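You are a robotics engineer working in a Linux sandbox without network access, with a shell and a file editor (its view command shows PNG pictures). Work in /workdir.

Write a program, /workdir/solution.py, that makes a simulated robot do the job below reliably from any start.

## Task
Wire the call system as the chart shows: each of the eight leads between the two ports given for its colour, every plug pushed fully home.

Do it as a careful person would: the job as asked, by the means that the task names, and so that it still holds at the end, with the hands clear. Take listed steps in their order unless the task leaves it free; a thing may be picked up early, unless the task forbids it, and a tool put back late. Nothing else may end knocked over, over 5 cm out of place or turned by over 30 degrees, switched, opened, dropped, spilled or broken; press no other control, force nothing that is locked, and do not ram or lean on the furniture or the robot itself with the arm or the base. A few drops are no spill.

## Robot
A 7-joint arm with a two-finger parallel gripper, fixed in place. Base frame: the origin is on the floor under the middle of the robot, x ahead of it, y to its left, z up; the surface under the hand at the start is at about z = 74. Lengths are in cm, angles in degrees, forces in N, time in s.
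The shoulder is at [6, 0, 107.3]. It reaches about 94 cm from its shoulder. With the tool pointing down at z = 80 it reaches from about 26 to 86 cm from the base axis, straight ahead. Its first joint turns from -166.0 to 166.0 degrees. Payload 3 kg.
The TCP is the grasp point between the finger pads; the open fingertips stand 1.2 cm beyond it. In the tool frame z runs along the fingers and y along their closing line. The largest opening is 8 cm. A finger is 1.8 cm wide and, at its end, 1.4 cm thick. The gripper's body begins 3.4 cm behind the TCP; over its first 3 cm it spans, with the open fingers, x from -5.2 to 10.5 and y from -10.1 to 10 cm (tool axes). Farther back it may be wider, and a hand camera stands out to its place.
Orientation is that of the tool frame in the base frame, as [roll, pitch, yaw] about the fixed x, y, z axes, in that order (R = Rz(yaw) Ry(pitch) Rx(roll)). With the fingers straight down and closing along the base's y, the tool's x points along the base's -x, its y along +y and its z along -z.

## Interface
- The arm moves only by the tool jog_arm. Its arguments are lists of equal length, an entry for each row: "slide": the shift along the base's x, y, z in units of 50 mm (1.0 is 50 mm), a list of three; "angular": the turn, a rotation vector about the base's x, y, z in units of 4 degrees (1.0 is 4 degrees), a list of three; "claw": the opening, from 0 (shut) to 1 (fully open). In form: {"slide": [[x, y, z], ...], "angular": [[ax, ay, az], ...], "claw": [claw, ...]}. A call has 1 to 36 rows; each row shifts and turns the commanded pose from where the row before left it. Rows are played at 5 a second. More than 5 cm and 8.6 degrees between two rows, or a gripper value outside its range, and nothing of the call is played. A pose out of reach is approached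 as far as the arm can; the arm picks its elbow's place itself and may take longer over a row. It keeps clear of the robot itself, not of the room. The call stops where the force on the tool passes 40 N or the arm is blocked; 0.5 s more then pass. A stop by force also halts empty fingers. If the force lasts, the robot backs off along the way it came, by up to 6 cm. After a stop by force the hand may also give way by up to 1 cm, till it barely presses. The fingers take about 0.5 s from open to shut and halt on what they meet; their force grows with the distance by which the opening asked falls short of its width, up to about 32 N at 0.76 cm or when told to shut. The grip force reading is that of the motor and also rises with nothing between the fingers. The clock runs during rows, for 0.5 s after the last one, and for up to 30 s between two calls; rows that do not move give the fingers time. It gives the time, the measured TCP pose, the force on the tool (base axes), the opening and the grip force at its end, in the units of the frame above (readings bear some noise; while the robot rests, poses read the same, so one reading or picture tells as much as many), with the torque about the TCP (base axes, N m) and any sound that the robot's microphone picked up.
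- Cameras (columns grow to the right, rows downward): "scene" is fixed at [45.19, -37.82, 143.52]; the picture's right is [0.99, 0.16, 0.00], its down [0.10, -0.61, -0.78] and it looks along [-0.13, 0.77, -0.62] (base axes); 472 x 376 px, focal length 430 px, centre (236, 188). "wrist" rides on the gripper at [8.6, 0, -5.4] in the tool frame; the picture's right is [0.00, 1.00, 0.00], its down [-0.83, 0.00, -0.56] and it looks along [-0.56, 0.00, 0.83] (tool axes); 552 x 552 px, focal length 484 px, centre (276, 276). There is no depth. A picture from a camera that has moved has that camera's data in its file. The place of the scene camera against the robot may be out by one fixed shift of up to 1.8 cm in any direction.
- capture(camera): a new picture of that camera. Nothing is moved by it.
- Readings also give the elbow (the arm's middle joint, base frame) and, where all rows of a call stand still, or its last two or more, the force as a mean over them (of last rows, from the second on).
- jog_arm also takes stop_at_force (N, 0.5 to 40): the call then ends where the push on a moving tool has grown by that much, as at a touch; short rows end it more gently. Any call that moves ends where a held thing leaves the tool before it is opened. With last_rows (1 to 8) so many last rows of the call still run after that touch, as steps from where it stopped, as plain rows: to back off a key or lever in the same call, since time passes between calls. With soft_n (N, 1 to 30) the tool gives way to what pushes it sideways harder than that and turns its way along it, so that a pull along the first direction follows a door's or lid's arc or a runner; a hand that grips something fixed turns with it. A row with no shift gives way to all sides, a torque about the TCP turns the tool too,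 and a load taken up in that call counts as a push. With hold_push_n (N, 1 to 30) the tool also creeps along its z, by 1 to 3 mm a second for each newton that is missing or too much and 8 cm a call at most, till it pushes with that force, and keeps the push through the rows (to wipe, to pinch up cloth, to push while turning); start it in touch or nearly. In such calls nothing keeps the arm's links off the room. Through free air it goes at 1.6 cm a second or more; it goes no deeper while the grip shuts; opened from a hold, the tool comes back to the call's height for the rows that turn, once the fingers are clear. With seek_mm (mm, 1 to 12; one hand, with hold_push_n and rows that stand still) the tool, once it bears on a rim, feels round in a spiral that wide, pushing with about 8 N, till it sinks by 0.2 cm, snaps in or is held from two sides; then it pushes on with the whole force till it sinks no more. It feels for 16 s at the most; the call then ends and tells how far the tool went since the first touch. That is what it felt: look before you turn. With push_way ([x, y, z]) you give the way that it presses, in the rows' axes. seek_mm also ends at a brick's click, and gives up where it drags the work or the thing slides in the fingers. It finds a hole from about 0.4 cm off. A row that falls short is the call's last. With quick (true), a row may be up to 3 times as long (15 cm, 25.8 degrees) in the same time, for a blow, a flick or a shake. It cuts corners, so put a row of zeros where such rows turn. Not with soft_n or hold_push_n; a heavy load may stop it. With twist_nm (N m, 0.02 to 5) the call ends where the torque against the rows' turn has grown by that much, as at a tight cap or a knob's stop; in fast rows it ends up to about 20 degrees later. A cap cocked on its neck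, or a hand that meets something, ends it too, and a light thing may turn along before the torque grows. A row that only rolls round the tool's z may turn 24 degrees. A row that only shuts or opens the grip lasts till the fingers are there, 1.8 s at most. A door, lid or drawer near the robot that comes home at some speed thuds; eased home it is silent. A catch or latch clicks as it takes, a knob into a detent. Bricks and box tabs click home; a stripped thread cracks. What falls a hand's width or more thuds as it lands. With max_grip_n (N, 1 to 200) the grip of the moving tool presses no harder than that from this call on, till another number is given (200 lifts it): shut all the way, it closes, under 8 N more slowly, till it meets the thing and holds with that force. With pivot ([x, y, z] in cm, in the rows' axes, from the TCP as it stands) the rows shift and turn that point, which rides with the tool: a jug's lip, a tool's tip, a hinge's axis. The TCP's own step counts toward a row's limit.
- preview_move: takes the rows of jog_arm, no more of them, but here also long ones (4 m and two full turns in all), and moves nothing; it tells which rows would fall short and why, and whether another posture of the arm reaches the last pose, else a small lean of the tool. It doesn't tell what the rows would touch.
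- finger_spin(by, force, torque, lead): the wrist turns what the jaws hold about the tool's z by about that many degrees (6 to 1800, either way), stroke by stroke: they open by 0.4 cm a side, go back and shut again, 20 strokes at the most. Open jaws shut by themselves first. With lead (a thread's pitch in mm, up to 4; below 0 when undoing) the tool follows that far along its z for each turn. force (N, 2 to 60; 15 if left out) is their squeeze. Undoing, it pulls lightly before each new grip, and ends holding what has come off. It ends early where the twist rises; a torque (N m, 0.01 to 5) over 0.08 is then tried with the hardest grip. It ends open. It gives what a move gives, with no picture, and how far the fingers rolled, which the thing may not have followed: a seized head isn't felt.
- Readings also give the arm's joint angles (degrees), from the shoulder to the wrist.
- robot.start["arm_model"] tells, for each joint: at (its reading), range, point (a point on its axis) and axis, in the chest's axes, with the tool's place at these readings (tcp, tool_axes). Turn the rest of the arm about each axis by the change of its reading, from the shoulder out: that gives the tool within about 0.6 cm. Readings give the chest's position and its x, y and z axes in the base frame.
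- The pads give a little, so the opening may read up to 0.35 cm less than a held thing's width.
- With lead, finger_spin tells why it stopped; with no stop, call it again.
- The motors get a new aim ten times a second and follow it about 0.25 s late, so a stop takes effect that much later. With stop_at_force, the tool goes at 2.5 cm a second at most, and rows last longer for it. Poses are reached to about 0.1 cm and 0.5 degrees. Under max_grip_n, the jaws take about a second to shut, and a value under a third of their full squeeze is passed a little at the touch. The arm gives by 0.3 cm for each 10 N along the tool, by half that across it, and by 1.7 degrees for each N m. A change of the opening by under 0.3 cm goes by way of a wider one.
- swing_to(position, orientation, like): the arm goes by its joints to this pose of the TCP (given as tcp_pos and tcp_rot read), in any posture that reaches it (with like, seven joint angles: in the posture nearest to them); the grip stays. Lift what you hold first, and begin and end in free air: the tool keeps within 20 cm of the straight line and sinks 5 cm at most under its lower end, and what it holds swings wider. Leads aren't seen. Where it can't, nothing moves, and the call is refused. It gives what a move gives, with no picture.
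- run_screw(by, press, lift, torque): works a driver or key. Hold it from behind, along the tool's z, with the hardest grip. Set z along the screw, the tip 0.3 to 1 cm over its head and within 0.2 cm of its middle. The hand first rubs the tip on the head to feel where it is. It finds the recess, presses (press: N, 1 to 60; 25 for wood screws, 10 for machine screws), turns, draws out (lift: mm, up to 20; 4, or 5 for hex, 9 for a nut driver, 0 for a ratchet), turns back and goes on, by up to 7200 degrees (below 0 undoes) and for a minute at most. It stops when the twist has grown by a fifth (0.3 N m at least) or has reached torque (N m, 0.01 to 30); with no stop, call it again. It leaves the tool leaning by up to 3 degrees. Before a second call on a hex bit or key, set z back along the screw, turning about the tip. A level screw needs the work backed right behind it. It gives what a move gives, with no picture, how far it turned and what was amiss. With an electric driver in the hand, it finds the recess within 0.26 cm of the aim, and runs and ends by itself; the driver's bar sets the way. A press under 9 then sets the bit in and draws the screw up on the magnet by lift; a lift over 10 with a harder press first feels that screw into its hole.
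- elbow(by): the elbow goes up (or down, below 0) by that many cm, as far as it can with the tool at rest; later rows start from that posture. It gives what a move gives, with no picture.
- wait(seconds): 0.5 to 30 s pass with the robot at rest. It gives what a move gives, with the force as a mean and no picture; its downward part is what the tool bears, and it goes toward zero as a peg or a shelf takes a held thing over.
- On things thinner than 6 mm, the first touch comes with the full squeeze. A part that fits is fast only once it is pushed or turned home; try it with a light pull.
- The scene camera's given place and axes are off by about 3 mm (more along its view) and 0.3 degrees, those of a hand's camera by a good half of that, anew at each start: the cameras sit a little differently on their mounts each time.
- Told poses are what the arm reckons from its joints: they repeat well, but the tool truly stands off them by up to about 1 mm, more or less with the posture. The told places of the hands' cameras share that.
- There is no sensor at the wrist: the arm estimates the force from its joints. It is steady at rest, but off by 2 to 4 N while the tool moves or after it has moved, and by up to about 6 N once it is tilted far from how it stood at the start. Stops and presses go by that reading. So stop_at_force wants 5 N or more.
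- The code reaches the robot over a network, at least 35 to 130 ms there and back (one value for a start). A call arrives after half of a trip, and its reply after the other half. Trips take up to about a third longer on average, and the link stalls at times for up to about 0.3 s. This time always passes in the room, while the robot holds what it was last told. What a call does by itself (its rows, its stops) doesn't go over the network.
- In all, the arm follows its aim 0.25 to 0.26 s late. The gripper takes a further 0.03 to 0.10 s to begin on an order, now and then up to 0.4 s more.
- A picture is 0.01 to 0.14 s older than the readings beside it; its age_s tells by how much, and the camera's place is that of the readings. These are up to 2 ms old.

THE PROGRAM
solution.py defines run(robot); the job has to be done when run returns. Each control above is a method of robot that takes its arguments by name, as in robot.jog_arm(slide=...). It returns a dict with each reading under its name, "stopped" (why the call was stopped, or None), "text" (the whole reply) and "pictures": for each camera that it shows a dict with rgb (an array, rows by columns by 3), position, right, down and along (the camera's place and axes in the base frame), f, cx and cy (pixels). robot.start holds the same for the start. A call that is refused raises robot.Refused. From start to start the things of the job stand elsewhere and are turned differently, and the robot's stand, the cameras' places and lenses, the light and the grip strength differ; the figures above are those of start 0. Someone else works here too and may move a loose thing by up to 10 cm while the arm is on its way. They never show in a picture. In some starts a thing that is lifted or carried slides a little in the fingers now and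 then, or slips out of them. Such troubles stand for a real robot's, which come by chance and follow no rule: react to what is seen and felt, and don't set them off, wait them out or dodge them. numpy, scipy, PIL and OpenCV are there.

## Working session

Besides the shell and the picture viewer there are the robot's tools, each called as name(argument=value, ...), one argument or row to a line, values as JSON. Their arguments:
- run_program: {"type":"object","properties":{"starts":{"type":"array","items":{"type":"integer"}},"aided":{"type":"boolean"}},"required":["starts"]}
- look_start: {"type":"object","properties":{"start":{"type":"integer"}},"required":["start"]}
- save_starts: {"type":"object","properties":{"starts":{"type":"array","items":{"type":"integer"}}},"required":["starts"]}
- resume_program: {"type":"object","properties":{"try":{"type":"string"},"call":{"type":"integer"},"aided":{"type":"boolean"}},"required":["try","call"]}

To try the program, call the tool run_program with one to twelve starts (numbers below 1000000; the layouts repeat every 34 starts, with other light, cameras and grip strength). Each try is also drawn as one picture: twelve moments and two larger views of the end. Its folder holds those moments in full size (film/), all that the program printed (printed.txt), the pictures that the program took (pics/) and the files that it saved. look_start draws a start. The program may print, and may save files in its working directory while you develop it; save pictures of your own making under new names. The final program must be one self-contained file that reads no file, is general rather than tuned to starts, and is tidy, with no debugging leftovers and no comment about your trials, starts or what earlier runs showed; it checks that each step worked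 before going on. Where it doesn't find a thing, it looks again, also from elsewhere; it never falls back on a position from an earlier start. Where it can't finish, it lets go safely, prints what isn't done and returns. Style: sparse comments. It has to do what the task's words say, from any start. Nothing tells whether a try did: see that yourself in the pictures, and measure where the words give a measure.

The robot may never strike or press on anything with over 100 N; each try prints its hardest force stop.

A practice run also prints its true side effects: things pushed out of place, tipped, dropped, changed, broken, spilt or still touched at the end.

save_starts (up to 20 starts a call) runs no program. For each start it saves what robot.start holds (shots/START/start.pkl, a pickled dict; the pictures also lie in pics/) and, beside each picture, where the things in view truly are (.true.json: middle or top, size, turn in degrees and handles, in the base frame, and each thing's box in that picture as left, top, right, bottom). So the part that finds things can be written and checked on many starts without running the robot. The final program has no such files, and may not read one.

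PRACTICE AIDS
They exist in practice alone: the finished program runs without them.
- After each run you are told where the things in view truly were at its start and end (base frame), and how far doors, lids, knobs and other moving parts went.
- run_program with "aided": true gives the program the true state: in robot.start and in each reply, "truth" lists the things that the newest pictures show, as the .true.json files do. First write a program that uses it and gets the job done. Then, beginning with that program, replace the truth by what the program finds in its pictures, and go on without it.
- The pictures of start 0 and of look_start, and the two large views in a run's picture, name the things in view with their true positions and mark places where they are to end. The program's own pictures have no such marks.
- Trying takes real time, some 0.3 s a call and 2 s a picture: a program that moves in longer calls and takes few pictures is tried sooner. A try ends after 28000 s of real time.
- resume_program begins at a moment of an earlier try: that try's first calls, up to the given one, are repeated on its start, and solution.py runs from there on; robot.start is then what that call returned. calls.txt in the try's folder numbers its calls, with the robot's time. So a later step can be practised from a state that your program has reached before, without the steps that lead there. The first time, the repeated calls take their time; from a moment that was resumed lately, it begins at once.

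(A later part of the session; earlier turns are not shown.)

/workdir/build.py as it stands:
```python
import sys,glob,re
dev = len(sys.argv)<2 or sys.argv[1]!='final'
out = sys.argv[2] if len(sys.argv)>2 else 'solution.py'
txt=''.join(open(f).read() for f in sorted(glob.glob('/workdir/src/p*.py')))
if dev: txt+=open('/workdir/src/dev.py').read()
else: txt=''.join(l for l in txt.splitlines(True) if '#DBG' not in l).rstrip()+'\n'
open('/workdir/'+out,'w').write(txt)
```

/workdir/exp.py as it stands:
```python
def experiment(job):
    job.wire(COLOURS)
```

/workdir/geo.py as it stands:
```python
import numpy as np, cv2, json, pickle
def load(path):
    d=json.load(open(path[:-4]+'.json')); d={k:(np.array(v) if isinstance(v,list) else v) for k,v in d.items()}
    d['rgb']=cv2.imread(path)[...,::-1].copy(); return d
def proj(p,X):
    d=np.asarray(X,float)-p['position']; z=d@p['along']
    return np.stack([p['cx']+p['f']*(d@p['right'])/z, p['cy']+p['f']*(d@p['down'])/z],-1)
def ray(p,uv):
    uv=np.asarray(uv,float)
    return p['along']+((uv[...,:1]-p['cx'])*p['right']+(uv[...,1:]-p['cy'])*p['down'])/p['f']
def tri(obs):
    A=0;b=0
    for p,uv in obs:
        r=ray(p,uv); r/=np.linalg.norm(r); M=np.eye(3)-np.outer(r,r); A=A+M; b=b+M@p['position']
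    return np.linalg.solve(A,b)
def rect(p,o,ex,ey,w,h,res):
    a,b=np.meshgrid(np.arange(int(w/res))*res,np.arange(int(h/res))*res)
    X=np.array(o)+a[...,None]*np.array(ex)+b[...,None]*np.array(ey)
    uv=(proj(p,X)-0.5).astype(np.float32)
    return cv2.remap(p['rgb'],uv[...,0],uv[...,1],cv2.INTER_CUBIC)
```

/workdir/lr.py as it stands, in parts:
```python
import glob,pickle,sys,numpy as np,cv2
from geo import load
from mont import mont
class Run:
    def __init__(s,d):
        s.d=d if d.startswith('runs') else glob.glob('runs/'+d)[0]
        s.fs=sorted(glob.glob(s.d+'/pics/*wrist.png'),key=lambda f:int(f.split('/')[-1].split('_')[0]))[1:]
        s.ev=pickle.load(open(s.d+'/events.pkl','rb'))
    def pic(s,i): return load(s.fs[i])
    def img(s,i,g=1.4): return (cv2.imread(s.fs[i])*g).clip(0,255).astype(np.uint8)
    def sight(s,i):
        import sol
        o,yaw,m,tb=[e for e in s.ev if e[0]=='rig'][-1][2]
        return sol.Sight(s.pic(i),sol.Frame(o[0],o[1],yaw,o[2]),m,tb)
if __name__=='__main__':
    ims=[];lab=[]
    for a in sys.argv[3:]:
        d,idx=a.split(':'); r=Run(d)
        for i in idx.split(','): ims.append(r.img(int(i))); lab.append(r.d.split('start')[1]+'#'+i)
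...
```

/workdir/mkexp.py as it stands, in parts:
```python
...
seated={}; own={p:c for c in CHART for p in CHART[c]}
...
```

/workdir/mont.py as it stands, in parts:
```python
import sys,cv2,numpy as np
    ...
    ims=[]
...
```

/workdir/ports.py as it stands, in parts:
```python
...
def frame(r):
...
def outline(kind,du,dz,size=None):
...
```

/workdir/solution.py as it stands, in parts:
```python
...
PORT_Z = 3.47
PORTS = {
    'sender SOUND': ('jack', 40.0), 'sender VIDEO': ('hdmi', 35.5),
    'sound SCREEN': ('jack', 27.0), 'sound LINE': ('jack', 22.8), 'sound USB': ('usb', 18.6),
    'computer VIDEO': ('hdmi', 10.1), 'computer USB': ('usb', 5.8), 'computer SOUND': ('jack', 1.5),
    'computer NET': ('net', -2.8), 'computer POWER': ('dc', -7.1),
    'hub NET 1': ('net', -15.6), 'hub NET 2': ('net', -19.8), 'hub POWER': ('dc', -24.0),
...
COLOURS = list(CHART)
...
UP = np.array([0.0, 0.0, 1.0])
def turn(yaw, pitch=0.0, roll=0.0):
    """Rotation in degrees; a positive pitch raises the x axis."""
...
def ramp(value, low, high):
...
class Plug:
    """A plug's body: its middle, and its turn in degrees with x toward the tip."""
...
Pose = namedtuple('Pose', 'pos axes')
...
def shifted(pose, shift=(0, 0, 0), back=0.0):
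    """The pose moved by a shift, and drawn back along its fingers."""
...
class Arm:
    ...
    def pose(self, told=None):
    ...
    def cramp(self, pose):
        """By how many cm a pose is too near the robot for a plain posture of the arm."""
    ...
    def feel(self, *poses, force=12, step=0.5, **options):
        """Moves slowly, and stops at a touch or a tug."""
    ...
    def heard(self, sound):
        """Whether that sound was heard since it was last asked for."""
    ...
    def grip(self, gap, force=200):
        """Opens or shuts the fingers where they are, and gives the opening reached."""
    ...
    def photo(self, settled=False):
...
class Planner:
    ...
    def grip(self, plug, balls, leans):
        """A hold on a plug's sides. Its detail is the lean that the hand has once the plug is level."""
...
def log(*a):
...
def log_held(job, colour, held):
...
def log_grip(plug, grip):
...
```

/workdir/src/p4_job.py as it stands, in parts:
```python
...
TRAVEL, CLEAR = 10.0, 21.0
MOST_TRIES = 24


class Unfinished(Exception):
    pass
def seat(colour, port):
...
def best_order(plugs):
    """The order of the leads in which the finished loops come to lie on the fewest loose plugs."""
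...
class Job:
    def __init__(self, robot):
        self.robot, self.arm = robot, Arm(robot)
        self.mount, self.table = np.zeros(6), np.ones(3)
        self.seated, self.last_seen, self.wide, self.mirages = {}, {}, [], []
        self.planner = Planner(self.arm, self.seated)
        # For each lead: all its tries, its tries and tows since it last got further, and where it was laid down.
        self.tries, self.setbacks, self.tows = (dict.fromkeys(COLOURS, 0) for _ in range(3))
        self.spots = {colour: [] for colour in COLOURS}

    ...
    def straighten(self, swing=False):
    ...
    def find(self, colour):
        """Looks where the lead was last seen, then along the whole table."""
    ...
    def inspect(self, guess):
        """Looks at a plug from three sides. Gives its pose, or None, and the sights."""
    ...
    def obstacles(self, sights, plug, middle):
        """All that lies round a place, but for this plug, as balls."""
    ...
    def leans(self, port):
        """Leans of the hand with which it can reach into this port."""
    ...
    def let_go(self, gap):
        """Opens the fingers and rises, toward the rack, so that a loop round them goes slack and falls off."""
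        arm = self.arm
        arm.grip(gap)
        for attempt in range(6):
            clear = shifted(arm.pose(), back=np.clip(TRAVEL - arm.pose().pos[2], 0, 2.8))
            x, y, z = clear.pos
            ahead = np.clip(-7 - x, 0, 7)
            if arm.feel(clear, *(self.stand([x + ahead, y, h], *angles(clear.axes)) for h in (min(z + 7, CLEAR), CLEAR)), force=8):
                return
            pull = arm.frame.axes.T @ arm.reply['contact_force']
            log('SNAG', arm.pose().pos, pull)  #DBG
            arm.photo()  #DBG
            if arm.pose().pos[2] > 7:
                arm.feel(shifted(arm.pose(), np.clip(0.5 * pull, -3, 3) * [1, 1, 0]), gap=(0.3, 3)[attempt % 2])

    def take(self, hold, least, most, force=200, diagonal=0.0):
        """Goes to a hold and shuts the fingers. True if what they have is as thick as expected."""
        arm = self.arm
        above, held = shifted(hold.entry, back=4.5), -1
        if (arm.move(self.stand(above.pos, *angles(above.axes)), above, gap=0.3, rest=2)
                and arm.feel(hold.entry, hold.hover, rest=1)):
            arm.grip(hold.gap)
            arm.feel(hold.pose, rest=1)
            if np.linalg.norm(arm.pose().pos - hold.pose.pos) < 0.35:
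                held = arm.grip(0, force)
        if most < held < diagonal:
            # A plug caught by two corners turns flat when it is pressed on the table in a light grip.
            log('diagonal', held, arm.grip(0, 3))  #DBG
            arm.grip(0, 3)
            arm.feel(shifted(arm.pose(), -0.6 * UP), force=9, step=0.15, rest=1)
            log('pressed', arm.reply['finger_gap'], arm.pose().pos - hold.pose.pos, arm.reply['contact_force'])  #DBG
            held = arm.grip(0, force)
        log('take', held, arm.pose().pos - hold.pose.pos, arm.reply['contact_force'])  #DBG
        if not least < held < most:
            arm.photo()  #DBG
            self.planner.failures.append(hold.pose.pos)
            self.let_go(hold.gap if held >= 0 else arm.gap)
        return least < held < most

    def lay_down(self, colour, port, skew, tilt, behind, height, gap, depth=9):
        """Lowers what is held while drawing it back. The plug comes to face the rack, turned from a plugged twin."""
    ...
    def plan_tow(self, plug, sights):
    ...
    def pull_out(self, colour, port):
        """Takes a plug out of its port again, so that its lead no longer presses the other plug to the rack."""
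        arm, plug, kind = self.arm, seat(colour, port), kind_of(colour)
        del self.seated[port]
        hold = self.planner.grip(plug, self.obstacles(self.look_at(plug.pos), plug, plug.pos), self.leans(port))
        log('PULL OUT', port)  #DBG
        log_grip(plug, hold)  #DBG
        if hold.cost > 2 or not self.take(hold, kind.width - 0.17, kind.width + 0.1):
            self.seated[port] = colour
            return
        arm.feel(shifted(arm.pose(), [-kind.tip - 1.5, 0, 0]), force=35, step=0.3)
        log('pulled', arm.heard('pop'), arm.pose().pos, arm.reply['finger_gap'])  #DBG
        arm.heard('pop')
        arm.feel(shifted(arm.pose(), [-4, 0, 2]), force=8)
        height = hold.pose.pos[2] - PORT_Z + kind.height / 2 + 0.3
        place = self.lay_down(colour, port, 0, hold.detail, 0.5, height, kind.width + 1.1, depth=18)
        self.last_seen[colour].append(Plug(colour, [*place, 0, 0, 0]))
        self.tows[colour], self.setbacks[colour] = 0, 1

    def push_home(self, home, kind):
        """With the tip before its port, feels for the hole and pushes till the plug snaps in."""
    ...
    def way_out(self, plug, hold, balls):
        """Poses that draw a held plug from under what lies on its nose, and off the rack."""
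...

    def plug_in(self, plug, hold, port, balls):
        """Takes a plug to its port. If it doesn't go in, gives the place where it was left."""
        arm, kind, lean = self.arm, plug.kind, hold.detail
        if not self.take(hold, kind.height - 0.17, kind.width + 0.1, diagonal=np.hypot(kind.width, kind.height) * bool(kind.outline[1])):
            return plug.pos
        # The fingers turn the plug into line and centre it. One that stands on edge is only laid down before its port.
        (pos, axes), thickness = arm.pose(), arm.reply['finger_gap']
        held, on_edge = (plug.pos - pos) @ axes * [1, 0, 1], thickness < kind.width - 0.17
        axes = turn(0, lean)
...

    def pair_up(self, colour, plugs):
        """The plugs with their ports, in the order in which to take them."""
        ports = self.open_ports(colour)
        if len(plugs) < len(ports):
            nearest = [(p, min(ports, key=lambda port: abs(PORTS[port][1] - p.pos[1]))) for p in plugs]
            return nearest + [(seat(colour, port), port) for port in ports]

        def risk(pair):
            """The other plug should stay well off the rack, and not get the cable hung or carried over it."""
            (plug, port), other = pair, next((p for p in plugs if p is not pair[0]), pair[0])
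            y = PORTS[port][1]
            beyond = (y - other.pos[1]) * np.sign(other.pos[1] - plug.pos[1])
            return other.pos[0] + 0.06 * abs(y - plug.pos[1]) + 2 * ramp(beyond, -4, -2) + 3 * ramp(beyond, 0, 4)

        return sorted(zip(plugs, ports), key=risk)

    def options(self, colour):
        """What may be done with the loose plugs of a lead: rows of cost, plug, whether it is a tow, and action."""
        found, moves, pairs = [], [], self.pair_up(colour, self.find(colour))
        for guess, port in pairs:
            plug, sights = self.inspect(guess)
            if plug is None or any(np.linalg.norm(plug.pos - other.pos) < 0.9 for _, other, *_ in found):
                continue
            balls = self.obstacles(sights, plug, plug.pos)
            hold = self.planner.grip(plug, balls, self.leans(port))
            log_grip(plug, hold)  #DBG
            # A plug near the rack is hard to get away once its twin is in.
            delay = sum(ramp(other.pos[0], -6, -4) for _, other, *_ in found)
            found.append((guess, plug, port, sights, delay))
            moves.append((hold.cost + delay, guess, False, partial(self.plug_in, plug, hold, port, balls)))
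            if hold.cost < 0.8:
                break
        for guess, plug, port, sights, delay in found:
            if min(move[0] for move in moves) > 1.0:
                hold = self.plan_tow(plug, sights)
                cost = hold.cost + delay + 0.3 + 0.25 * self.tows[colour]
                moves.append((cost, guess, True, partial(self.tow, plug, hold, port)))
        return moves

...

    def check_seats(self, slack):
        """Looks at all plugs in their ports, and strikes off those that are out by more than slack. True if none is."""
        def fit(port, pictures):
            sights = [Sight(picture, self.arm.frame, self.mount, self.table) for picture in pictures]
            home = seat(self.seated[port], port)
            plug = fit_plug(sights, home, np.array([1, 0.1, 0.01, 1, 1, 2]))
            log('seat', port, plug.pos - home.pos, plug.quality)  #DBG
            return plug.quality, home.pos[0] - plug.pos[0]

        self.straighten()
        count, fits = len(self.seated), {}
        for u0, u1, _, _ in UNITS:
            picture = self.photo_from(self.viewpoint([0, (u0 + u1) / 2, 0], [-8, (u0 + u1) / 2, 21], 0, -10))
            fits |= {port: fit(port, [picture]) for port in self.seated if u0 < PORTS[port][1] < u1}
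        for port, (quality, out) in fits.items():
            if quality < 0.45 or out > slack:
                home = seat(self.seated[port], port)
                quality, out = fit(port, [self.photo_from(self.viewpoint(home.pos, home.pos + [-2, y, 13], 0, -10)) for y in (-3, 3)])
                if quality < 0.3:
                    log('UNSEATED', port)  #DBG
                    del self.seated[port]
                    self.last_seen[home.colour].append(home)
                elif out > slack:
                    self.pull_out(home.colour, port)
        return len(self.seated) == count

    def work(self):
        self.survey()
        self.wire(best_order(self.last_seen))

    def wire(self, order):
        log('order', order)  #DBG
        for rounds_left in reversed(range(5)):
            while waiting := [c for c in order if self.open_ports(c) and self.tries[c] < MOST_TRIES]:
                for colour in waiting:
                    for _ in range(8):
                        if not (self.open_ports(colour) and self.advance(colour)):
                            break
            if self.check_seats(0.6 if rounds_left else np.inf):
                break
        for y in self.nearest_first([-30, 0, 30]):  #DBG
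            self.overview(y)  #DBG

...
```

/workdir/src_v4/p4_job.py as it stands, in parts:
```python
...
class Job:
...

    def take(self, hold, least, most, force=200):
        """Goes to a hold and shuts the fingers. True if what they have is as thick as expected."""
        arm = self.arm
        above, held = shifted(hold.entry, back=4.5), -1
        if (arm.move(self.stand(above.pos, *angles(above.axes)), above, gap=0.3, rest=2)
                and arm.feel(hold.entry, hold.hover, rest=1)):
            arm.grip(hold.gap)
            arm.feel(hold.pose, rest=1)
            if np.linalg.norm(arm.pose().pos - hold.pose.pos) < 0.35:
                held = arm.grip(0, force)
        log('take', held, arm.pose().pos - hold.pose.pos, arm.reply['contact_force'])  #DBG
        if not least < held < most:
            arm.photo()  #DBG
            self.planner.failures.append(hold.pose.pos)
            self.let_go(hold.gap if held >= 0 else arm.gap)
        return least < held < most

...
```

View /workdir/v/a.png

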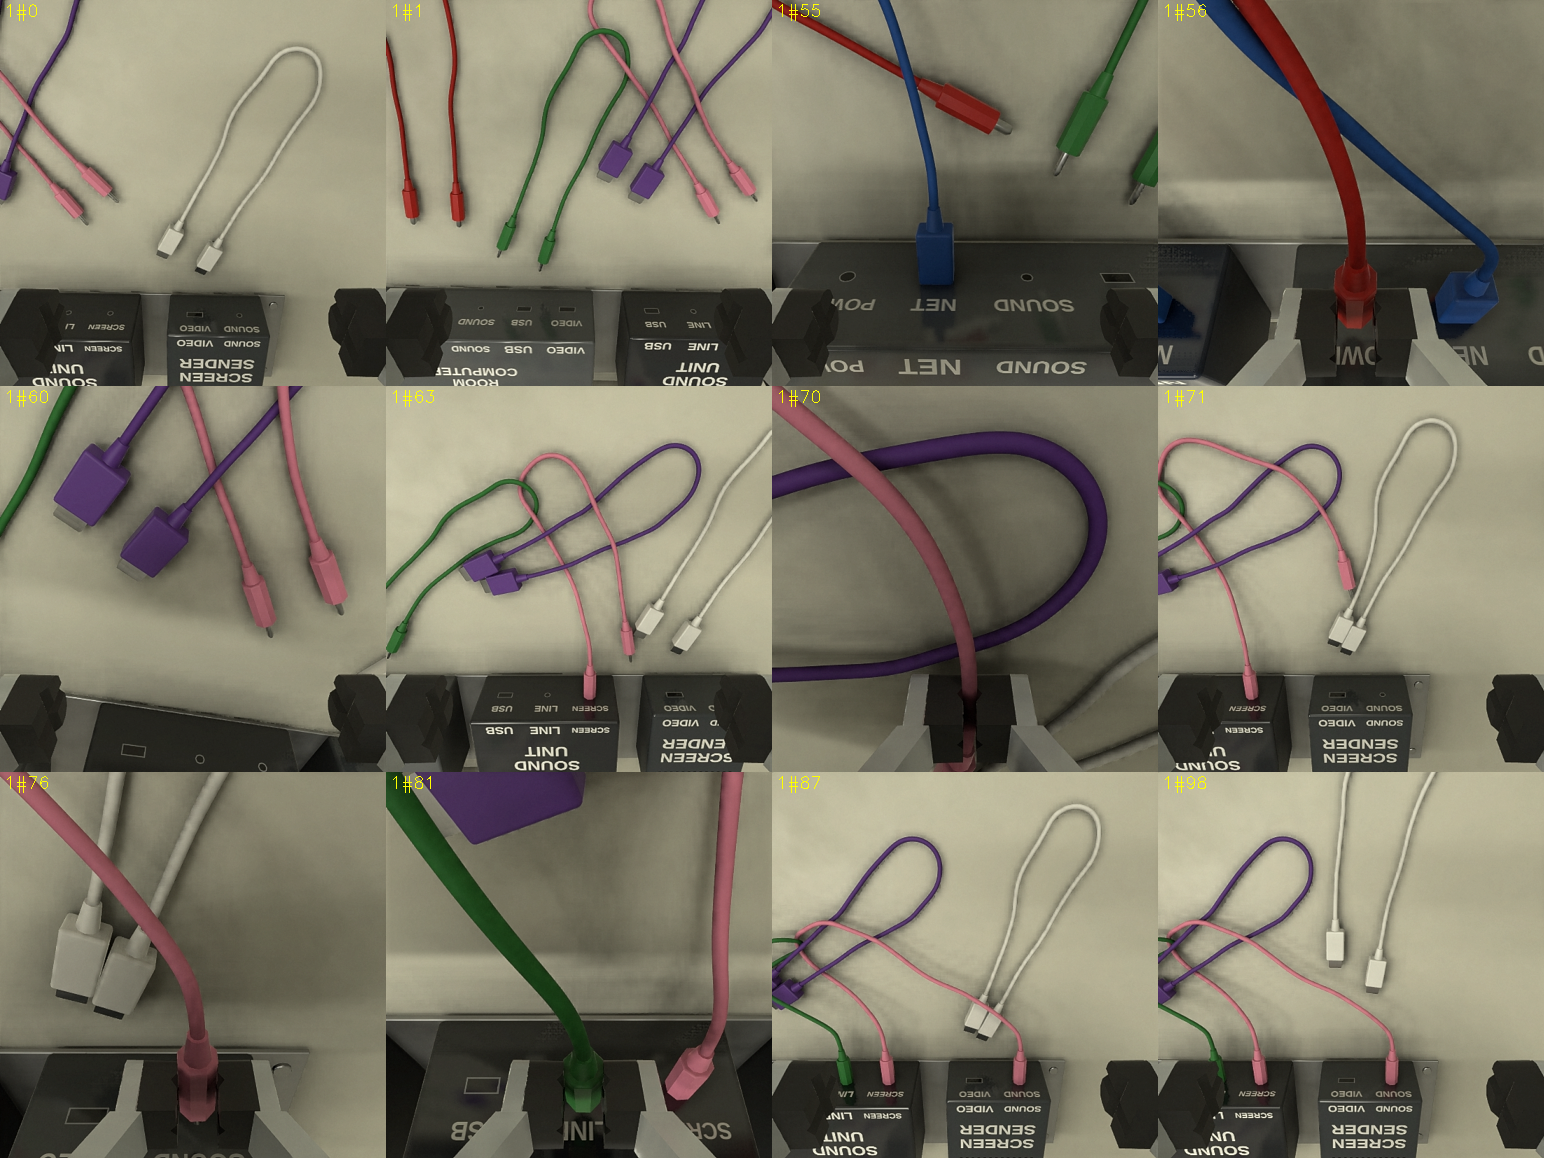

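```bash
cd /workdir; python3 lr.py 4 0.7 028_start1:158,183,200,205,208,237,253,273,311,346,407,492
```

```text
(no output)
```

View /workdir/v/a.png

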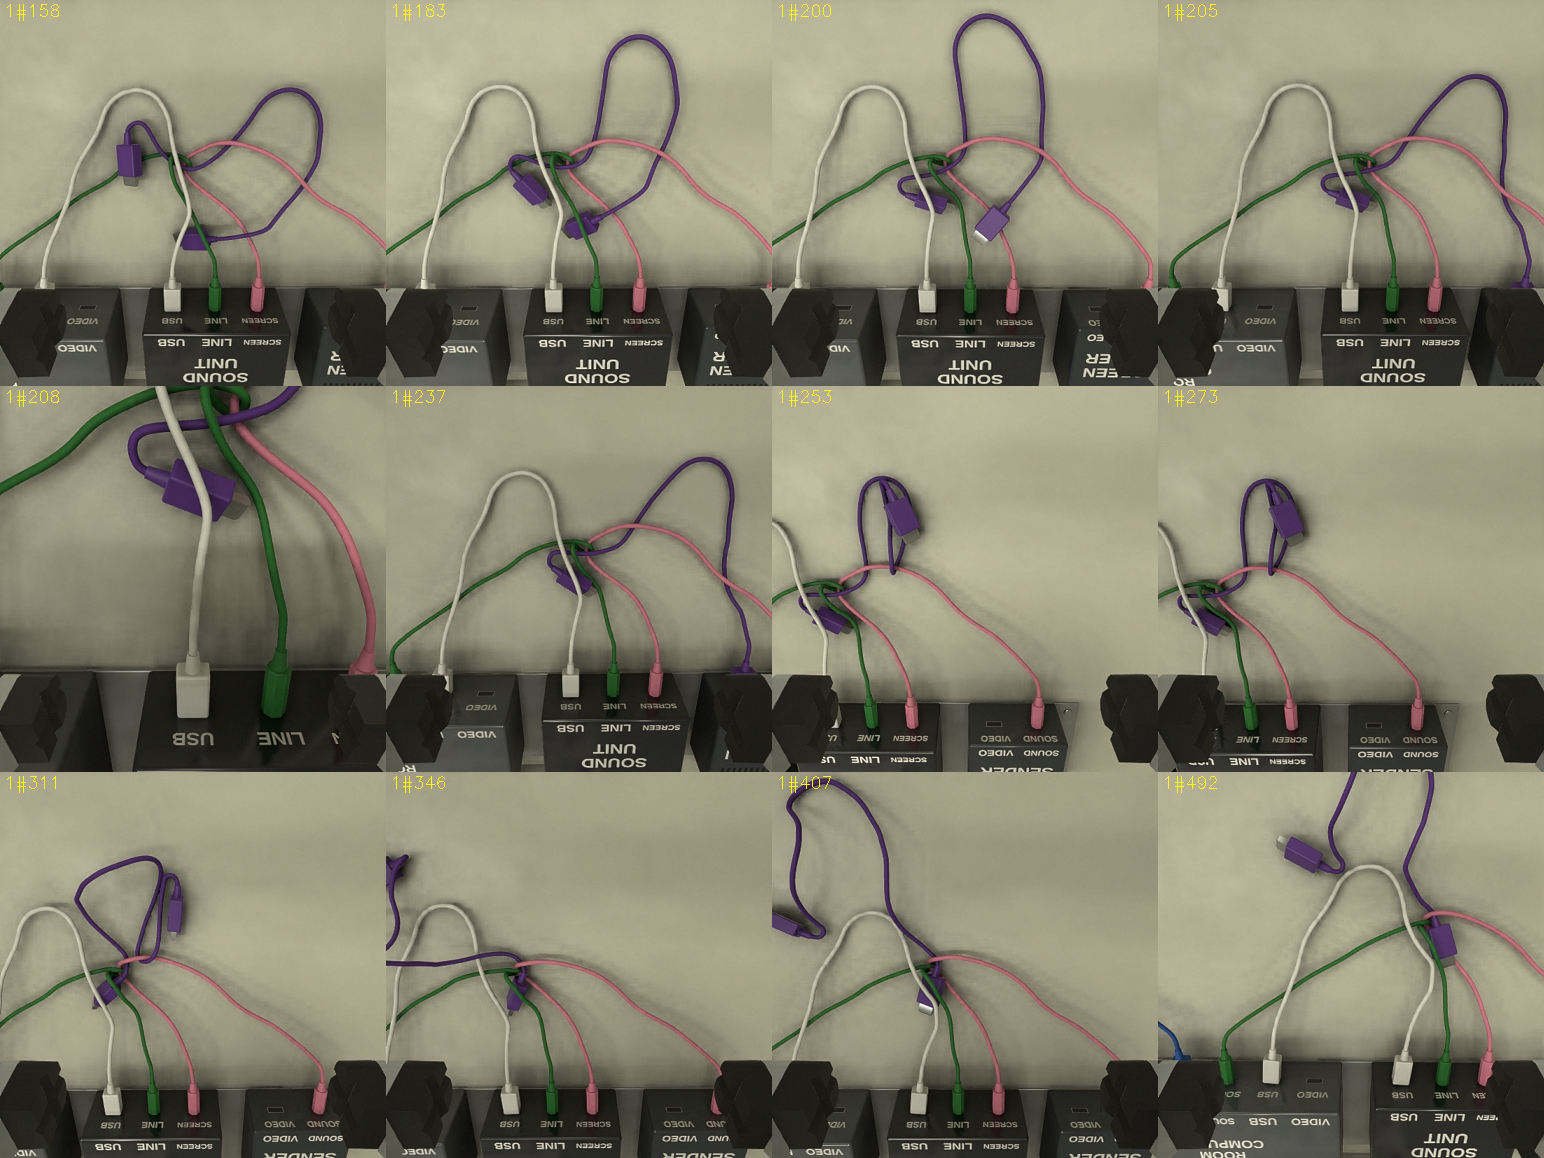

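```bash
cd /workdir; grep -n "!move\|POP\|pop" runs/028_start7/log.txt | cut -c1-120; python3 lr.py 4 0.7 028_start7:101,105,199,204,216,220,222,226,228,232,234,242
```

```text
112:811 #104   !move [-13.46 21.48 13.06] pop (2.80 -1.40 -2.10) None
188:1295 #180   !move [-11.25 21.97 1.29] None (-0.70 -1.20 0.40) stopped in row 6: the force on the tool changed by as 
195:1331 #185   !move [-10.74 21.83 1.32] None (-0.50 -2.40 3.70) stopped in row 6: the force on the tool changed by as 
218:1530 #219   !move [-13.48 -28.64 10.74] None (-2.70 4.10 -2.30) stopped in row 15: the force on the tool changed by 
225:1574 #225   !move [-13.42 -29.91 7.82] None (-3.00 4.10 -1.90) stopped in row 23: the force on the tool changed by a
228:1578 #226   !move [-16.70 -30.10 7.74] None (-3.20 7.40 -2.00) stopped in row 12: the force on the tool changed by a
233:1618 #231   !move [-13.48 -30.50 7.80] None (-3.80 4.40 -2.20) stopped in row 27: the force on the tool changed by a
```

View /workdir/v/a.png

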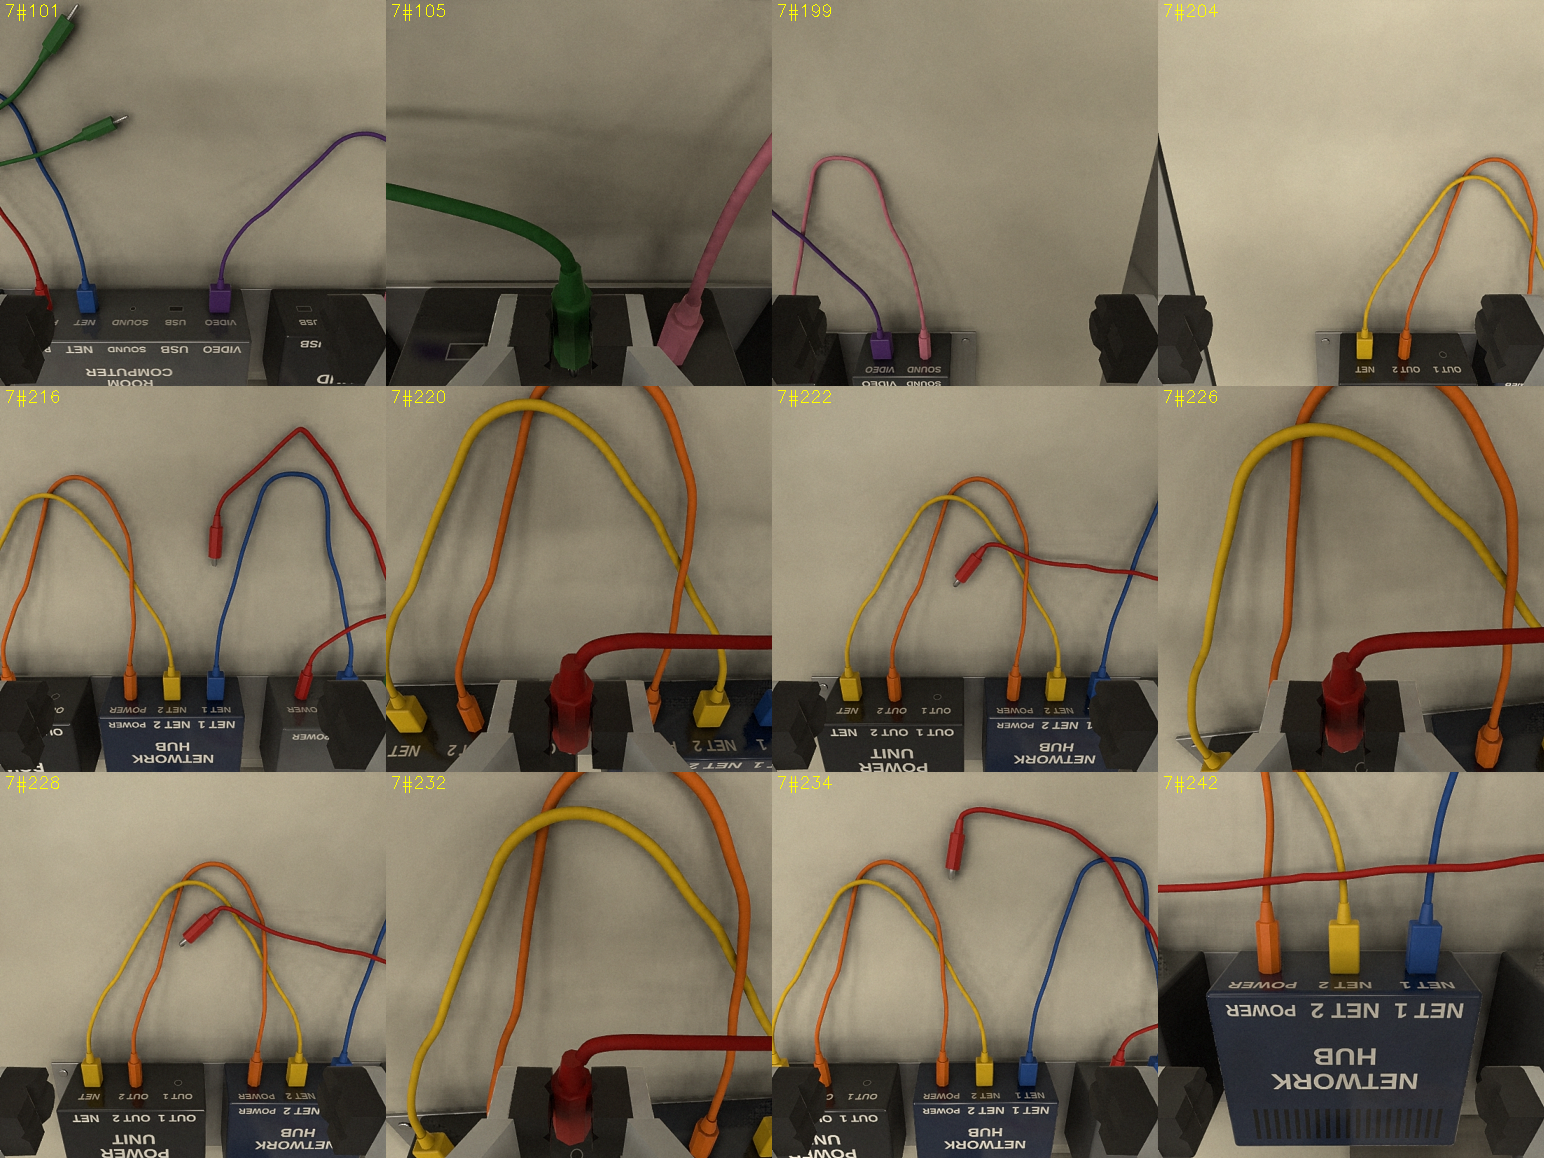

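```bash
cd /workdir; sed -n 4,40p runs/028_start9/log.txt | cut -c1-170; grep -B6 -A6 "reach" runs/028_start1/log.txt | head -30 | cut -c1-170; grep -A8 -B6 "limit at 40" runs/028_start1/log.txt runs/028_start11/log.txt | cut -c1-200
```

```text
56 #14 find blue 1 (([-13.39 -11.15 0.55 -29.68] 0.87) ([-15.66 -15.01 0.56 -30.30] 0.88))
62 #17 inspect blue [-13.36 -11.10 0.54 -29.36 -0.35 1.95] 0.87 
62 #17 grip 1.27 rel [-1.63 0.15 1.35] skew -12.00 gap 3.00 lean 20 entry [1.21 0.70]
71 #20 inspect blue [-15.59 -14.97 0.50 -29.89 -0.29 3.59] 0.88 
71 #20 grip 0.57 rel [-1.24 0.08 1.35] skew 0.00 gap 2.58 lean 20 entry [0.00 0.00]
83 #20 take 1.49 [0.03 0.05 -0.03] (1.30 0.10 0.20)
94 #21 held [0.71 -0.00 -1.67] 1.49
100 #21 insert True [-0.10 -0.02 -0.16] it sank and bears again, or is h
100 #21 SEATED hub NET 1 1
104 #21   !reach [-3.59 -15.63 8.35]
104 #21 SNAG [-3.59 -15.63 8.35] [0.14 -0.14 0.10]
107 #22   !reach [-4.17 -15.70 10.31]
107 #22 SNAG [-4.17 -15.70 10.31] [1.42 -0.42 0.70]
110 #23   !reach [-3.62 -15.97 10.51]
110 #23 SNAG [-3.62 -15.97 10.51] [2.05 -0.77 -0.30]
113 #24   !reach [-2.96 -16.36 11.73]
113 #24 SNAG [-2.96 -16.36 11.73] [1.34 -0.63 -0.30]
117 #25   !reach [-2.48 -16.81 12.50]
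117 #25 SNAG [-2.48 -16.81 12.50] [1.42 -1.27 0.30]
121 #26   !reach [-1.91 -17.31 13.37]
121 #26 SNAG [-1.91 -17.31 13.37] [1.49 -1.06 -0.30]
125 #27   !reach [-1.25 -17.84 13.43]
125 #27 SWING (24.70 -20.50 8.50 149.80 3.90 50.40 -14.50)
130 #28 find blue 1 (([-7.81 -8.44 0.60 17.89] 0.84))
136 #31 inspect blue [-8.16 -8.46 0.53 16.82 -1.39 0.71] 0.83 
136 #31 grip 0.39 rel [-0.83 -0.09 1.36] skew 12.00 gap 3.00 lean 20 entry [0.00 0.00]
148 #31 take 1.50 [-0.04 -0.03 -0.03] (-0.30 -1.10 1.30)
158 #32 held [0.37 -0.00 -1.55] 1.50
164 #32 insert True [0.12 -0.03 -0.07] it sank and bears again, or is h
164 #32 SEATED computer NET 2
177 #33 find yellow 1 (([-6.90 -37.54 0.55 -34.50] 0.88) ([-9.39 -41.17 0.57 -34.35] 0.88))
183 #36 inspect yellow [-6.86 -37.49 0.56 -34.57 1.30 0.41] 0.88 
183 #36 grip 0.07 rel [-0.45 -0.01 0.97] skew 12.00 gap 3.00 lean 6 entry [0.00 0.00]
195 #36 take 1.54 [-0.01 -0.01 -0.02] (0.60 1.10 1.00)
212 #37 held [0.35 -0.00 -0.99] 1.54
225 #37 insert True [-0.17 -0.00 -0.09] it sank and bears again, or is h
225 #37 SEATED hub NET 2 3
397 #55 inspect red [-7.34 -1.35 0.51 62.45 0.31 -2.50] 0.81 
397 #55 grip 0.78 rel [-0.82 0.13 1.41] skew -22.00 gap 2.92 lean 20 entry [-0.70 1.21]
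408 #55 take 1.06 [0.05 -0.00 -0.01] (-0.80 1.80 -1.50)
418 #56 held [0.28 0.00 -1.58] 1.06
424 #56 insert True [-0.57 0.02 0.01] it sank and bears again, or is h
424 #56 SEATED computer POWER 8
433 #56   !reach [-2.64 -7.09 20.36]
433 #56 SNAG [-2.64 -7.09 20.36] [0.20 0.60 -3.30]
436 #57 SWING (-24.90 -40.50 32.40 160.60 24.40 57.50 -12.80)
443 #58 find pink 1 (([-13.12 26.12 0.70 42.11] 0.82) ([-10.85 23.28 0.69 35.01] 0.83))
449 #61 inspect pink [-10.80 23.28 0.59 35.04 2.19 3.00] 0.83 
449 #61 grip 0.00 rel [-0.46 0.05 1.01] skew 0.00 gap 2.11 lean 6 entry [0.00 0.00]
460 #61 take 1.09 [0.06 -0.03 0.02] (-2.00 0.60 -0.10)
--
1884 #349 grip 2.62 rel [-0.05 0.93 0.17] skew -12.00 gap 2.95 lean 6 entry [1.75 -3.03]
1891 #352 inspect purple [-23.60 9.05 0.47 -59.18 -0.71 -0.82] 0.70 
1891 #352 grip 0.26 rel [-0.05 -0.01 0.97] skew 0.00 gap 2.96 lean 6 entry [-0.61 -0.35]
1901 #352   !move [-23.69 9.28 2.56] None (0.20 1.00 2.50) stopped in row 3: the force on the tool changed by as much as was asked; the commanded pose now lies on the row
1901 #352 take -1 [-0.07 0.18 1.00] (0.20 1.00 2.50)
1941 #361 find purple 8 ()
1950 #362   !reach [-2.98 32.98 9.60]
1951 #362 SWING (52.40 3.70 0.40 123.50 -0.10 52.80 53.00)
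1960 #364 not seen close
1966 #367 not seen close
1975 #370 find purple 3 (([-12.66 19.87 1.15 -21.92] 0.83) ([-17.50 9.64 1.29 -25.67] 0.52))
1981 #373 inspect purple [-12.59 19.90 1.07 -20.98 3.20 -3.75] 0.74 
1981 #373 grip 1.41 rel [-0.05 -0.03 1.02] skew -12.00 gap 2.95 lean 6 entry [1.75 -3.03]
runs/028_start1/log.txt-476 #62 insert True [-0.06 0.00 -0.00] it sank and bears again, or is h
runs/028_start1/log.txt-476 #62 SEATED sound SCREEN 9
runs/028_start1/log.txt-488 #63 find pink 1 (([-4.39 31.00 0.61 8.41] 0.85))
runs/028_start1/log.txt-494 #66 inspect pink [-4.44 30.97 0.63 9.70 -1.54 5.82] 0.91 
runs/028_start1/log.txt-494 #66 grip 7.04 rel [-1.66 0.14 1.39] skew 0.00 gap 1.67 lean 20 entry [0.00 0.00]
runs/028_start1/log.txt-501 #69 pinch 0.14 [-8.97 30.20 1.28] [9.70 0.00] gap 1.50 head/behind (9.70 4.60) entry [0.00 0.00]
runs/028_start1/log.txt:511 #69   !move [-8.94 30.23 1.28] None (-1.50 0.70 1.00) stopped in row 4: the force on the tool passed its limit at 40 N (the readings are from after the stop); the commanded
runs/028_start1/log.txt-513 #69 take 0.35 [0.05 0.02 -0.01] (-1.70 0.90 0.80)
runs/028_start1/log.txt-514 #69 spot -12.00 37.00 hand [-16.17 35.06 1.35] [25.00 0.00] 2.29
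runs/028_start1/log.txt-537 #72 find pink 2 (([-11.81 36.46 0.56 11.75] 0.67))
runs/028_start1/log.txt-543 #75 inspect pink [-11.88 36.48 0.66 11.40 -2.25 -10.18] 0.81 
runs/028_start1/log.txt-543 #75 grip 0.41 rel [-0.48 -0.22 1.23] skew 0.00 gap 2.11 lean 6 entry [0.00 -0.70]
runs/028_start1/log.txt-554 #75 take 1.09 [0.05 -0.07 0.06] (-0.30 0.20 1.10)
runs/028_start1/log.txt-564 #76 held [0.30 0.00 -1.35] 1.09
runs/028_start1/log.txt-572 #76 insert True [-0.03 -0.01 -0.03] it sank and bears again, or is h
--
runs/028_start11/log.txt-360 #48 held [0.30 -0.00 -1.55] 1.52
runs/028_start11/log.txt-372 #48 insert True [-0.25 -0.10 0.08] it sank and bears again, or is h
runs/028_start11/log.txt-372 #48 SEATED power NET 6
runs/028_start11/log.txt-385 #49 find red 1 (([-13.74 0.14 0.60 28.34] 0.84) ([-13.60 -1.47 0.60 43.32] 0.83))
runs/028_start11/log.txt-391 #52 inspect red [-13.64 -1.54 0.59 43.07 1.07 -0.76] 0.84 
runs/028_start11/log.txt-391 #52 grip 0.69 rel [-1.22 -0.21 1.40] skew 22.00 gap 2.92 lean 20 entry [0.00 0.00]
runs/028_start11/log.txt:404 #52   !move [-14.44 -2.54 2.33] None (-0.10 1.40 0.70) stopped in row 2: the force on the tool passed its limit at 40 N (the readings are from after the stop); the command
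runs/028_start11/log.txt-404 #52 take 0.00 [-0.04 -0.03 0.37] (-0.10 1.40 0.70)
runs/028_start11/log.txt-420 #54 find red 1 (([-13.72 0.69 0.60 31.24] 0.84) ([-13.32 -1.04 0.59 41.00] 0.85))
runs/028_start11/log.txt-426 #57 inspect red [-13.29 -1.08 0.54 41.05 0.45 -1.31] 0.84 
runs/028_start11/log.txt-426 #57 grip 1.39 rel [-1.18 -0.30 1.39] skew 32.00 gap 3.43 lean 20 entry [0.00 0.00]
runs/028_start11/log.txt-434 #60 inspect red [-13.70 0.66 0.57 31.47 0.81 0.10] 0.84 
runs/028_start11/log.txt-434 #60 grip 6.59 rel [-1.58 0.27 1.40] skew -32.00 gap 2.99 lean 20 entry [0.00 0.00]
runs/028_start11/log.txt-442 #63 pinch 0.24 [-16.37 -3.76 1.28] [41.05 0.00] gap 1.50 head/behind (41.05 4.10) entry [0.00 0.00]
runs/028_start11/log.txt-454 #63 take 0.35 [-0.02 -0.02 0.01] (-0.60 -0.20 0.50)
```

```bash
cd /workdir; python3 - <<'EOF'
p='src/p4_job.py'; s=open(p).read()
def rep(a,b):
    global s
    assert s.count(a)==1,(s.count(a),a)
    s=s.replace(a,b)
def between(a,b): return s[s.index(a):s.index(b)]
rep("force=200, diagonal=0.0):","force=200):")
rep(between("        if most < held < diagonal:","        log('take'"),"")
rep('''            pull = arm.frame.axes.T @ arm.reply['contact_force']
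''','''            if not arm.reply['stopped'] and arm.pose().pos[2] > 7:
                return self.straighten(swing=True)
            pull = arm.frame.axes.T @ arm.reply['contact_force']
''')
rep(between("    def plug_in(self","    def pair_up"),'''    def flatten(self, plug, hold):
        """Turns flat a plug that the fingers have caught by two corners, by pressing it on the table in a light grip."""
        arm = self.arm
        log('diagonal', arm.reply['finger_gap'])  #DBG
        arm.grip(hold.gap)
        arm.feel(shifted(hold.pose, 0.4 * UP))
        arm.grip(0, force=3)
        log('light', arm.reply['finger_gap'])  #DBG
        arm.feel(shifted(hold.pose, -0.3 * UP), force=9, step=0.15, rest=1)
        log('pressed', arm.reply['finger_gap'], arm.pose().pos - hold.pose.pos, arm.reply['contact_force'])  #DBG
        arm.grip(0)
        log('flattened', arm.reply['finger_gap'])  #DBG
        return Plug(plug.colour, [*plug.pos[:2], max(plug.pos[2] - 0.3, plug.kind.height / 2), plug.yaw, plug.pitch, 0])

    def carry(self, way, home, kind, all_the_way):
        """Lifts a plug over the other leads to its port's lane, or on to the port; after a snag, by a lower way."""
        arm, (x, y, _) = self.arm, way[-1].pos
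        lifted = Pose(np.array([x - 1.5, y, min(7 + 0.25 * abs(home.pos[1] - y), 13.5)]), way[-1].axes)
        lifted = shifted(lifted, [arm.cramp(lifted), 0, 0])
        across = Pose(np.array([np.clip(lifted.pos[0], -13, -8), home.pos[1], max(lifted.pos[2], 8)]), home.axes)
        ready = shifted(home, [-kind.tip - 1.5, 0, 1])
        approach = [shifted(home, [-4.5, 0, 3.5]), ready] if all_the_way else []
        if arm.feel(*way, lifted, across, *approach, rest=2, force=10):
            return True
        if not all_the_way or arm.reply['finger_gap'] < kind.width - 0.25:
            return False
        (x, y, _), axes = arm.pose()
        low = shifted(home, [-6, 0, 1.3])
        log('LOW WAY')  #DBG
        return arm.feel(Pose(np.array([min(x, low.pos[0]), y, low.pos[2]]), axes), low, ready, rest=2, force=10)

    def plug_in(self, plug, hold, port, balls):
        """Takes a plug to its port. If it doesn't go in, gives the place where it was left."""
        arm, kind, lean = self.arm, plug.kind, hold.detail
        if not self.take(hold, kind.height - 0.17, kind.width + (0.3 if kind.outline[1] else 0.1)):
            return plug.pos
        if arm.reply['finger_gap'] > kind.width + 0.06:
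            plug = self.flatten(plug, hold)
        # The fingers turn the plug into line and centre it. One that isn't flat is only laid down before its port.
        (pos, axes), thickness = arm.pose(), arm.reply['finger_gap']
        held, flat = (plug.pos - pos) @ axes * [1, 0, 1], -0.17 < thickness - kind.width < 0.1
        home = Pose(seat(plug.colour, port).pos - turn(0, lean) @ held, turn(0, lean))
        carried = thickness > 0.8 and self.carry(self.way_out(plug, hold, balls), home, kind, flat)
        arm.photo()  #DBG
        log_held(self, plug.colour, held)  #DBG
        if arm.reply['finger_gap'] < (kind.width if flat else kind.height) - 0.25:
            log('LOST')  #DBG
            self.let_go(hold.gap)
            return arm.pose().pos
        if carried and flat:
            arm.move(shifted(home, [-kind.tip - 0.8, 0, 0]), shifted(home, [-kind.tip - 0.5, 0, 0]), step=1, rest=1)
            if self.push_home(home, kind):
                self.seated[port] = plug.colour
                log('SEATED', port, len(self.seated))  #DBG
                self.let_go(kind.width + 1.1)
                return None
            arm.photo()  #DBG
            clear = shifted(arm.pose(), [-kind.tip - 1.5, 0, 0])
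            arm.move(clear, shifted(clear, [-2, 0, 3.5]), step=0.8)
        height = home.pos[2] - PORT_Z + kind.height / 2 + (0.3 if flat else 1.6)
        return self.lay_down(plug.colour, port, 0, lean, 0.5, height, kind.width + 1.1)

''')
rep(between("    def options(self","    def check_seats"),'''    def blocker(self, plug, balls):
        """The port of the plugged lead that holds a plug down, or else that of its twin."""
        near = balls[np.linalg.norm(balls[:, :2] - plug.pos[:2], axis=1) < 2.2, 4]
        blame = {colour: np.sum(near == i) for i, colour in enumerate(COLOURS)}
        blame[plug.colour] = np.inf if plug.pos[0] > -6 else 30
        return max((port for port, colour in self.seated.items() if blame[colour] >= 30), default=None,
                   key=lambda port: (blame[self.seated[port]], -abs(PORTS[port][1] - plug.pos[1])))

    def options(self, colour):
        """What may be done with the loose plugs of a lead."""
        found, moves = [], []
        for guess, port in self.pair_up(colour, self.find(colour)):
            plug, sights = self.inspect(guess)
            if plug is None or any(np.linalg.norm(plug.pos - other.pos) < 0.9 for other, *_ in found):
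                continue
            balls = self.obstacles(sights, plug, plug.pos)
            hold = self.planner.grip(plug, balls, self.leans(port))
            log_grip(plug, hold)  #DBG
            # A plug near the rack is hard to get away once its twin is in.
            delay = sum(ramp(other.pos[0], -6, -4) for other, *_ in found)
            found.append((plug, port, sights, delay))
            action = partial(self.plug_in, plug, hold, port, balls)
            moves.append(Move(hold.cost + delay, action, False, guess, self.blocker(plug, balls)))
            if hold.cost < 0.8:
                break
        for (plug, port, sights, delay), direct in zip(found, list(moves)):
            if min(move.cost for move in moves) > 1.0:
                hold = self.plan_tow(plug, sights)
                cost = hold.cost + delay + 0.3 + 0.25 * self.tows[colour]
                moves.append(direct._replace(cost=cost, action=partial(self.tow, plug, hold, port), is_tow=True))
        return moves

    def advance(self, colour):
        """Tries to seat one more plug of this lead, or else to get one into the open. False if nothing was tried."""
        limit = 1.2 + 0.4 * self.setbacks[colour]
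        self.tries[colour] += 1
        self.setbacks[colour] += 1
        move = min(self.options(colour), key=lambda move: move.cost, default=Move(np.inf, None, True, None, None))
        patience = 2 if self.seated.get(move.blocker) == colour else 3
        if move.blocker and (move.is_tow and self.tows[colour] >= patience or move.cost > limit and self.setbacks[colour] > 3):
            if self.pull_out(self.seated[move.blocker], move.blocker):
                self.setbacks[colour] = 1
            self.tows[colour] = 0
        elif move.cost > limit:
            return False
        else:
            place = move.action()
            others = [p for p in self.last_seen[colour] if p is not move.guess]
            self.last_seen[colour] = others + ([] if place is None else [Plug(colour, [*place, 0, 0, 0])])
            if place is None:
                self.tows[colour] = self.setbacks[colour] = 0
        if self.arm.heard('pop'):
            self.check_seats(0.35)
        return True

''')
rep('''        """Takes a plug out of its port again, so that its lead no longer presses the other plug to the rack."""''','''        """Takes a plug out of its port again and lays it well back. True if that was done."""''')
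rep('''            self.seated[port] = colour
            return
''','''            self.seated[port] = colour
            return False
''')
rep('''        self.tows[colour], self.setbacks[colour] = 0, 1
''','''        if colour in self.order[:-1]:
            self.order.append(self.order.pop(self.order.index(colour)))
        return True
''')
rep('''        if colour in self.order[:-1]:
            self.order.append(self.order.pop(self.order.index(colour)))
''','''        self.order.sort(key=lambda other: other == colour)
''')
rep('''MOST_TRIES = 24
''','''MOST_TRIES = 24
# Something to do with the plug that was seen at guess; blocker is the port to free when such moves lead nowhere.
Move = namedtuple('Move', 'cost action is_tow guess blocker')
''')
rep("self.seated, self.last_seen, self.wide, self.mirages = {}, {}, [], []","self.seated, self.last_seen, self.wide, self.mirages, self.order = {}, {}, [], [], list(COLOURS)")
rep('''        self.wire(best_order(self.last_seen))

    def wire(self, order):
        log('order', order)  #DBG
''','''        self.order = best_order(self.last_seen)
        self.wire()

    def wire(self):
        log('order', self.order)  #DBG
''')
rep("[c for c in order if","[c for c in self.order if")
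open(p,'w').write(s)
EOF
echo 'def experiment(job):
    job.wire()' > exp.py; python3 mkexp.py 028_start1 838; python3 -m pyflakes solution.py 2>/dev/null | head
```

```text
['397', '837.5', 's', 'jog_arm'] 14
```

resume_program(
  try="028_start1",
  call=397,
)

```text
start 1: the program ran to its end; ended at 1299 s after 277 calls; force stops 1, the hardest at 40 N; side effects: none; picture: runs/029_start1/film.png
truly, at the start (base frame, cm): white lead middle [42.4, 50.7, 74.3]; white plug middle [54.0, 47.4, 74.6], turned -116.0 degrees; white plug middle [52.0, 43.5, 74.6], turned -116.0 degrees; pink lead middle [37.5, 28.3, 74.5]; pink plug middle [46.1, 36.8, 74.6], turned -48.0 degrees; pink plug middle [48.4, 33.9, 74.6], turned -56.0 degrees; purple lead middle [34.7, 31.8, 74.4]; purple plug middle [46.1, 27.8, 74.6], turned -116.0 degrees; purple plug middle [44.1, 24.8, 74.7], turned -117.0 degrees; green lead middle [42.1, 20.6, 74.4]; green plug middle [54.1, 18.3, 74.6], turned -107.0 degrees; green plug middle [52.6, 14.3, 74.6], turned -112.0 degrees; red lead middle [37.2, 8.4, 74.3]; red plug middle [49.1, 10.0, 74.6], turned -93.0 degrees; red plug middle [48.8, 5.6, 74.6], turned -93.0 degrees; blue lead middle [35.8, 0.4, 74.3]
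truly, at the end (base frame, cm): white lead middle [46.2, 22.6, 75.8]; white plug middle [57.6, 29.1, 77.5], turned -90.0 degrees; pink lead middle [48.0, 39.5, 75.6]; pink plug middle [57.9, 50.5, 77.5], turned -89.0 degrees; pink plug middle [57.9, 37.5, 77.5], turned -90.0 degrees; purple lead middle [49.2, 34.8, 75.9]; purple plug middle [57.6, 46.0, 77.5], turned -89.0 degrees; purple plug middle [57.7, 20.6, 77.5], turned -90.0 degrees; green lead middle [49.1, 24.6, 75.9]; green plug middle [57.9, 33.3, 77.5], turned -90.0 degrees; red lead middle [47.8, -8.1, 75.9]; red plug middle [57.7, 3.4, 77.5], turned -90.0 degrees; red plug middle [57.7, -21.0, 77.5], turned -90.0 degrees; blue lead middle [47.3, -1.1, 75.7]; blue plug middle [57.8, 7.7, 77.5], turned -90.0 degrees; blue plug middle [57.9, -5.1, 77.5], turned -90.0 degrees
```

```bash
cd /workdir; python3 sl.py 029_start1 | cut -c1-300
```

```text
== runs/029_start1/log.txt ['1291', '#80']
   0 #-1  order (white pink purple green red blue orange yellow)
   842 #1 purple 2 #4(-8.2 17.1 0.7 y-56 p-7 r-3) g14.38 #7(-9.5 15.3 0.6 y-51 p-3 r3) g11.30 #10p0.32@-12 23 b7.1 TAKE0.35 spot -18 35 !F(-17 28 2)
   895 #12 purple 1 #15(-9.8 21.6 0.8 y-40 p-12 r-1) g1.54 #18(-10.3 18.1 0.7 y-42 p-7 r0) g3.28 #21p0.11@-13 24 b4.1 TAKE0.35 spot -10 28
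   944 #23 purple 1 #26(-9.6 19.6 0.7 y-27 p-8 r-1) g0.68 TAKE1.92 !F(-14 21 8) LOW WAY insT SEATED computer VIDEO 15
   990 #28 purple 1 #31(-2.3 28.5 0.6 y-21 p3 r-2) gnone #34p0.16@-7 30 b4.6 TAKE0.35 spot -12 36 !F(-13 33 2)
   1031 #36 purple 1 #39(-3.0 36.4 0.6 y26 p2 r-0) gnone #42p0.14@-6 35 b3.6 TAKE0.35 spot -11 26
   1077 #44 purple 1 #47(-3.0 28.5 0.6 y-6 p3 r-1) gnone #50p0.15@-7 29 b4.1 PULL OUT computer VIDEO g0.11 TAKE1.95 !POP(-4 10 4) spot -21 18
   1135 #55 purple 1 #58(-2.0 28.7 0.6 y-44 p3 r1) gnone #61(-20.9 16.1 0.9 y-33 p2 r0) g0.00 #64p0.29@-7 33 b6.1 TAKE0.35 spot -8 29
  ok: purple purple
```

```bash
cd /workdir; python3 build.py dev
```

```text
(no output)
```

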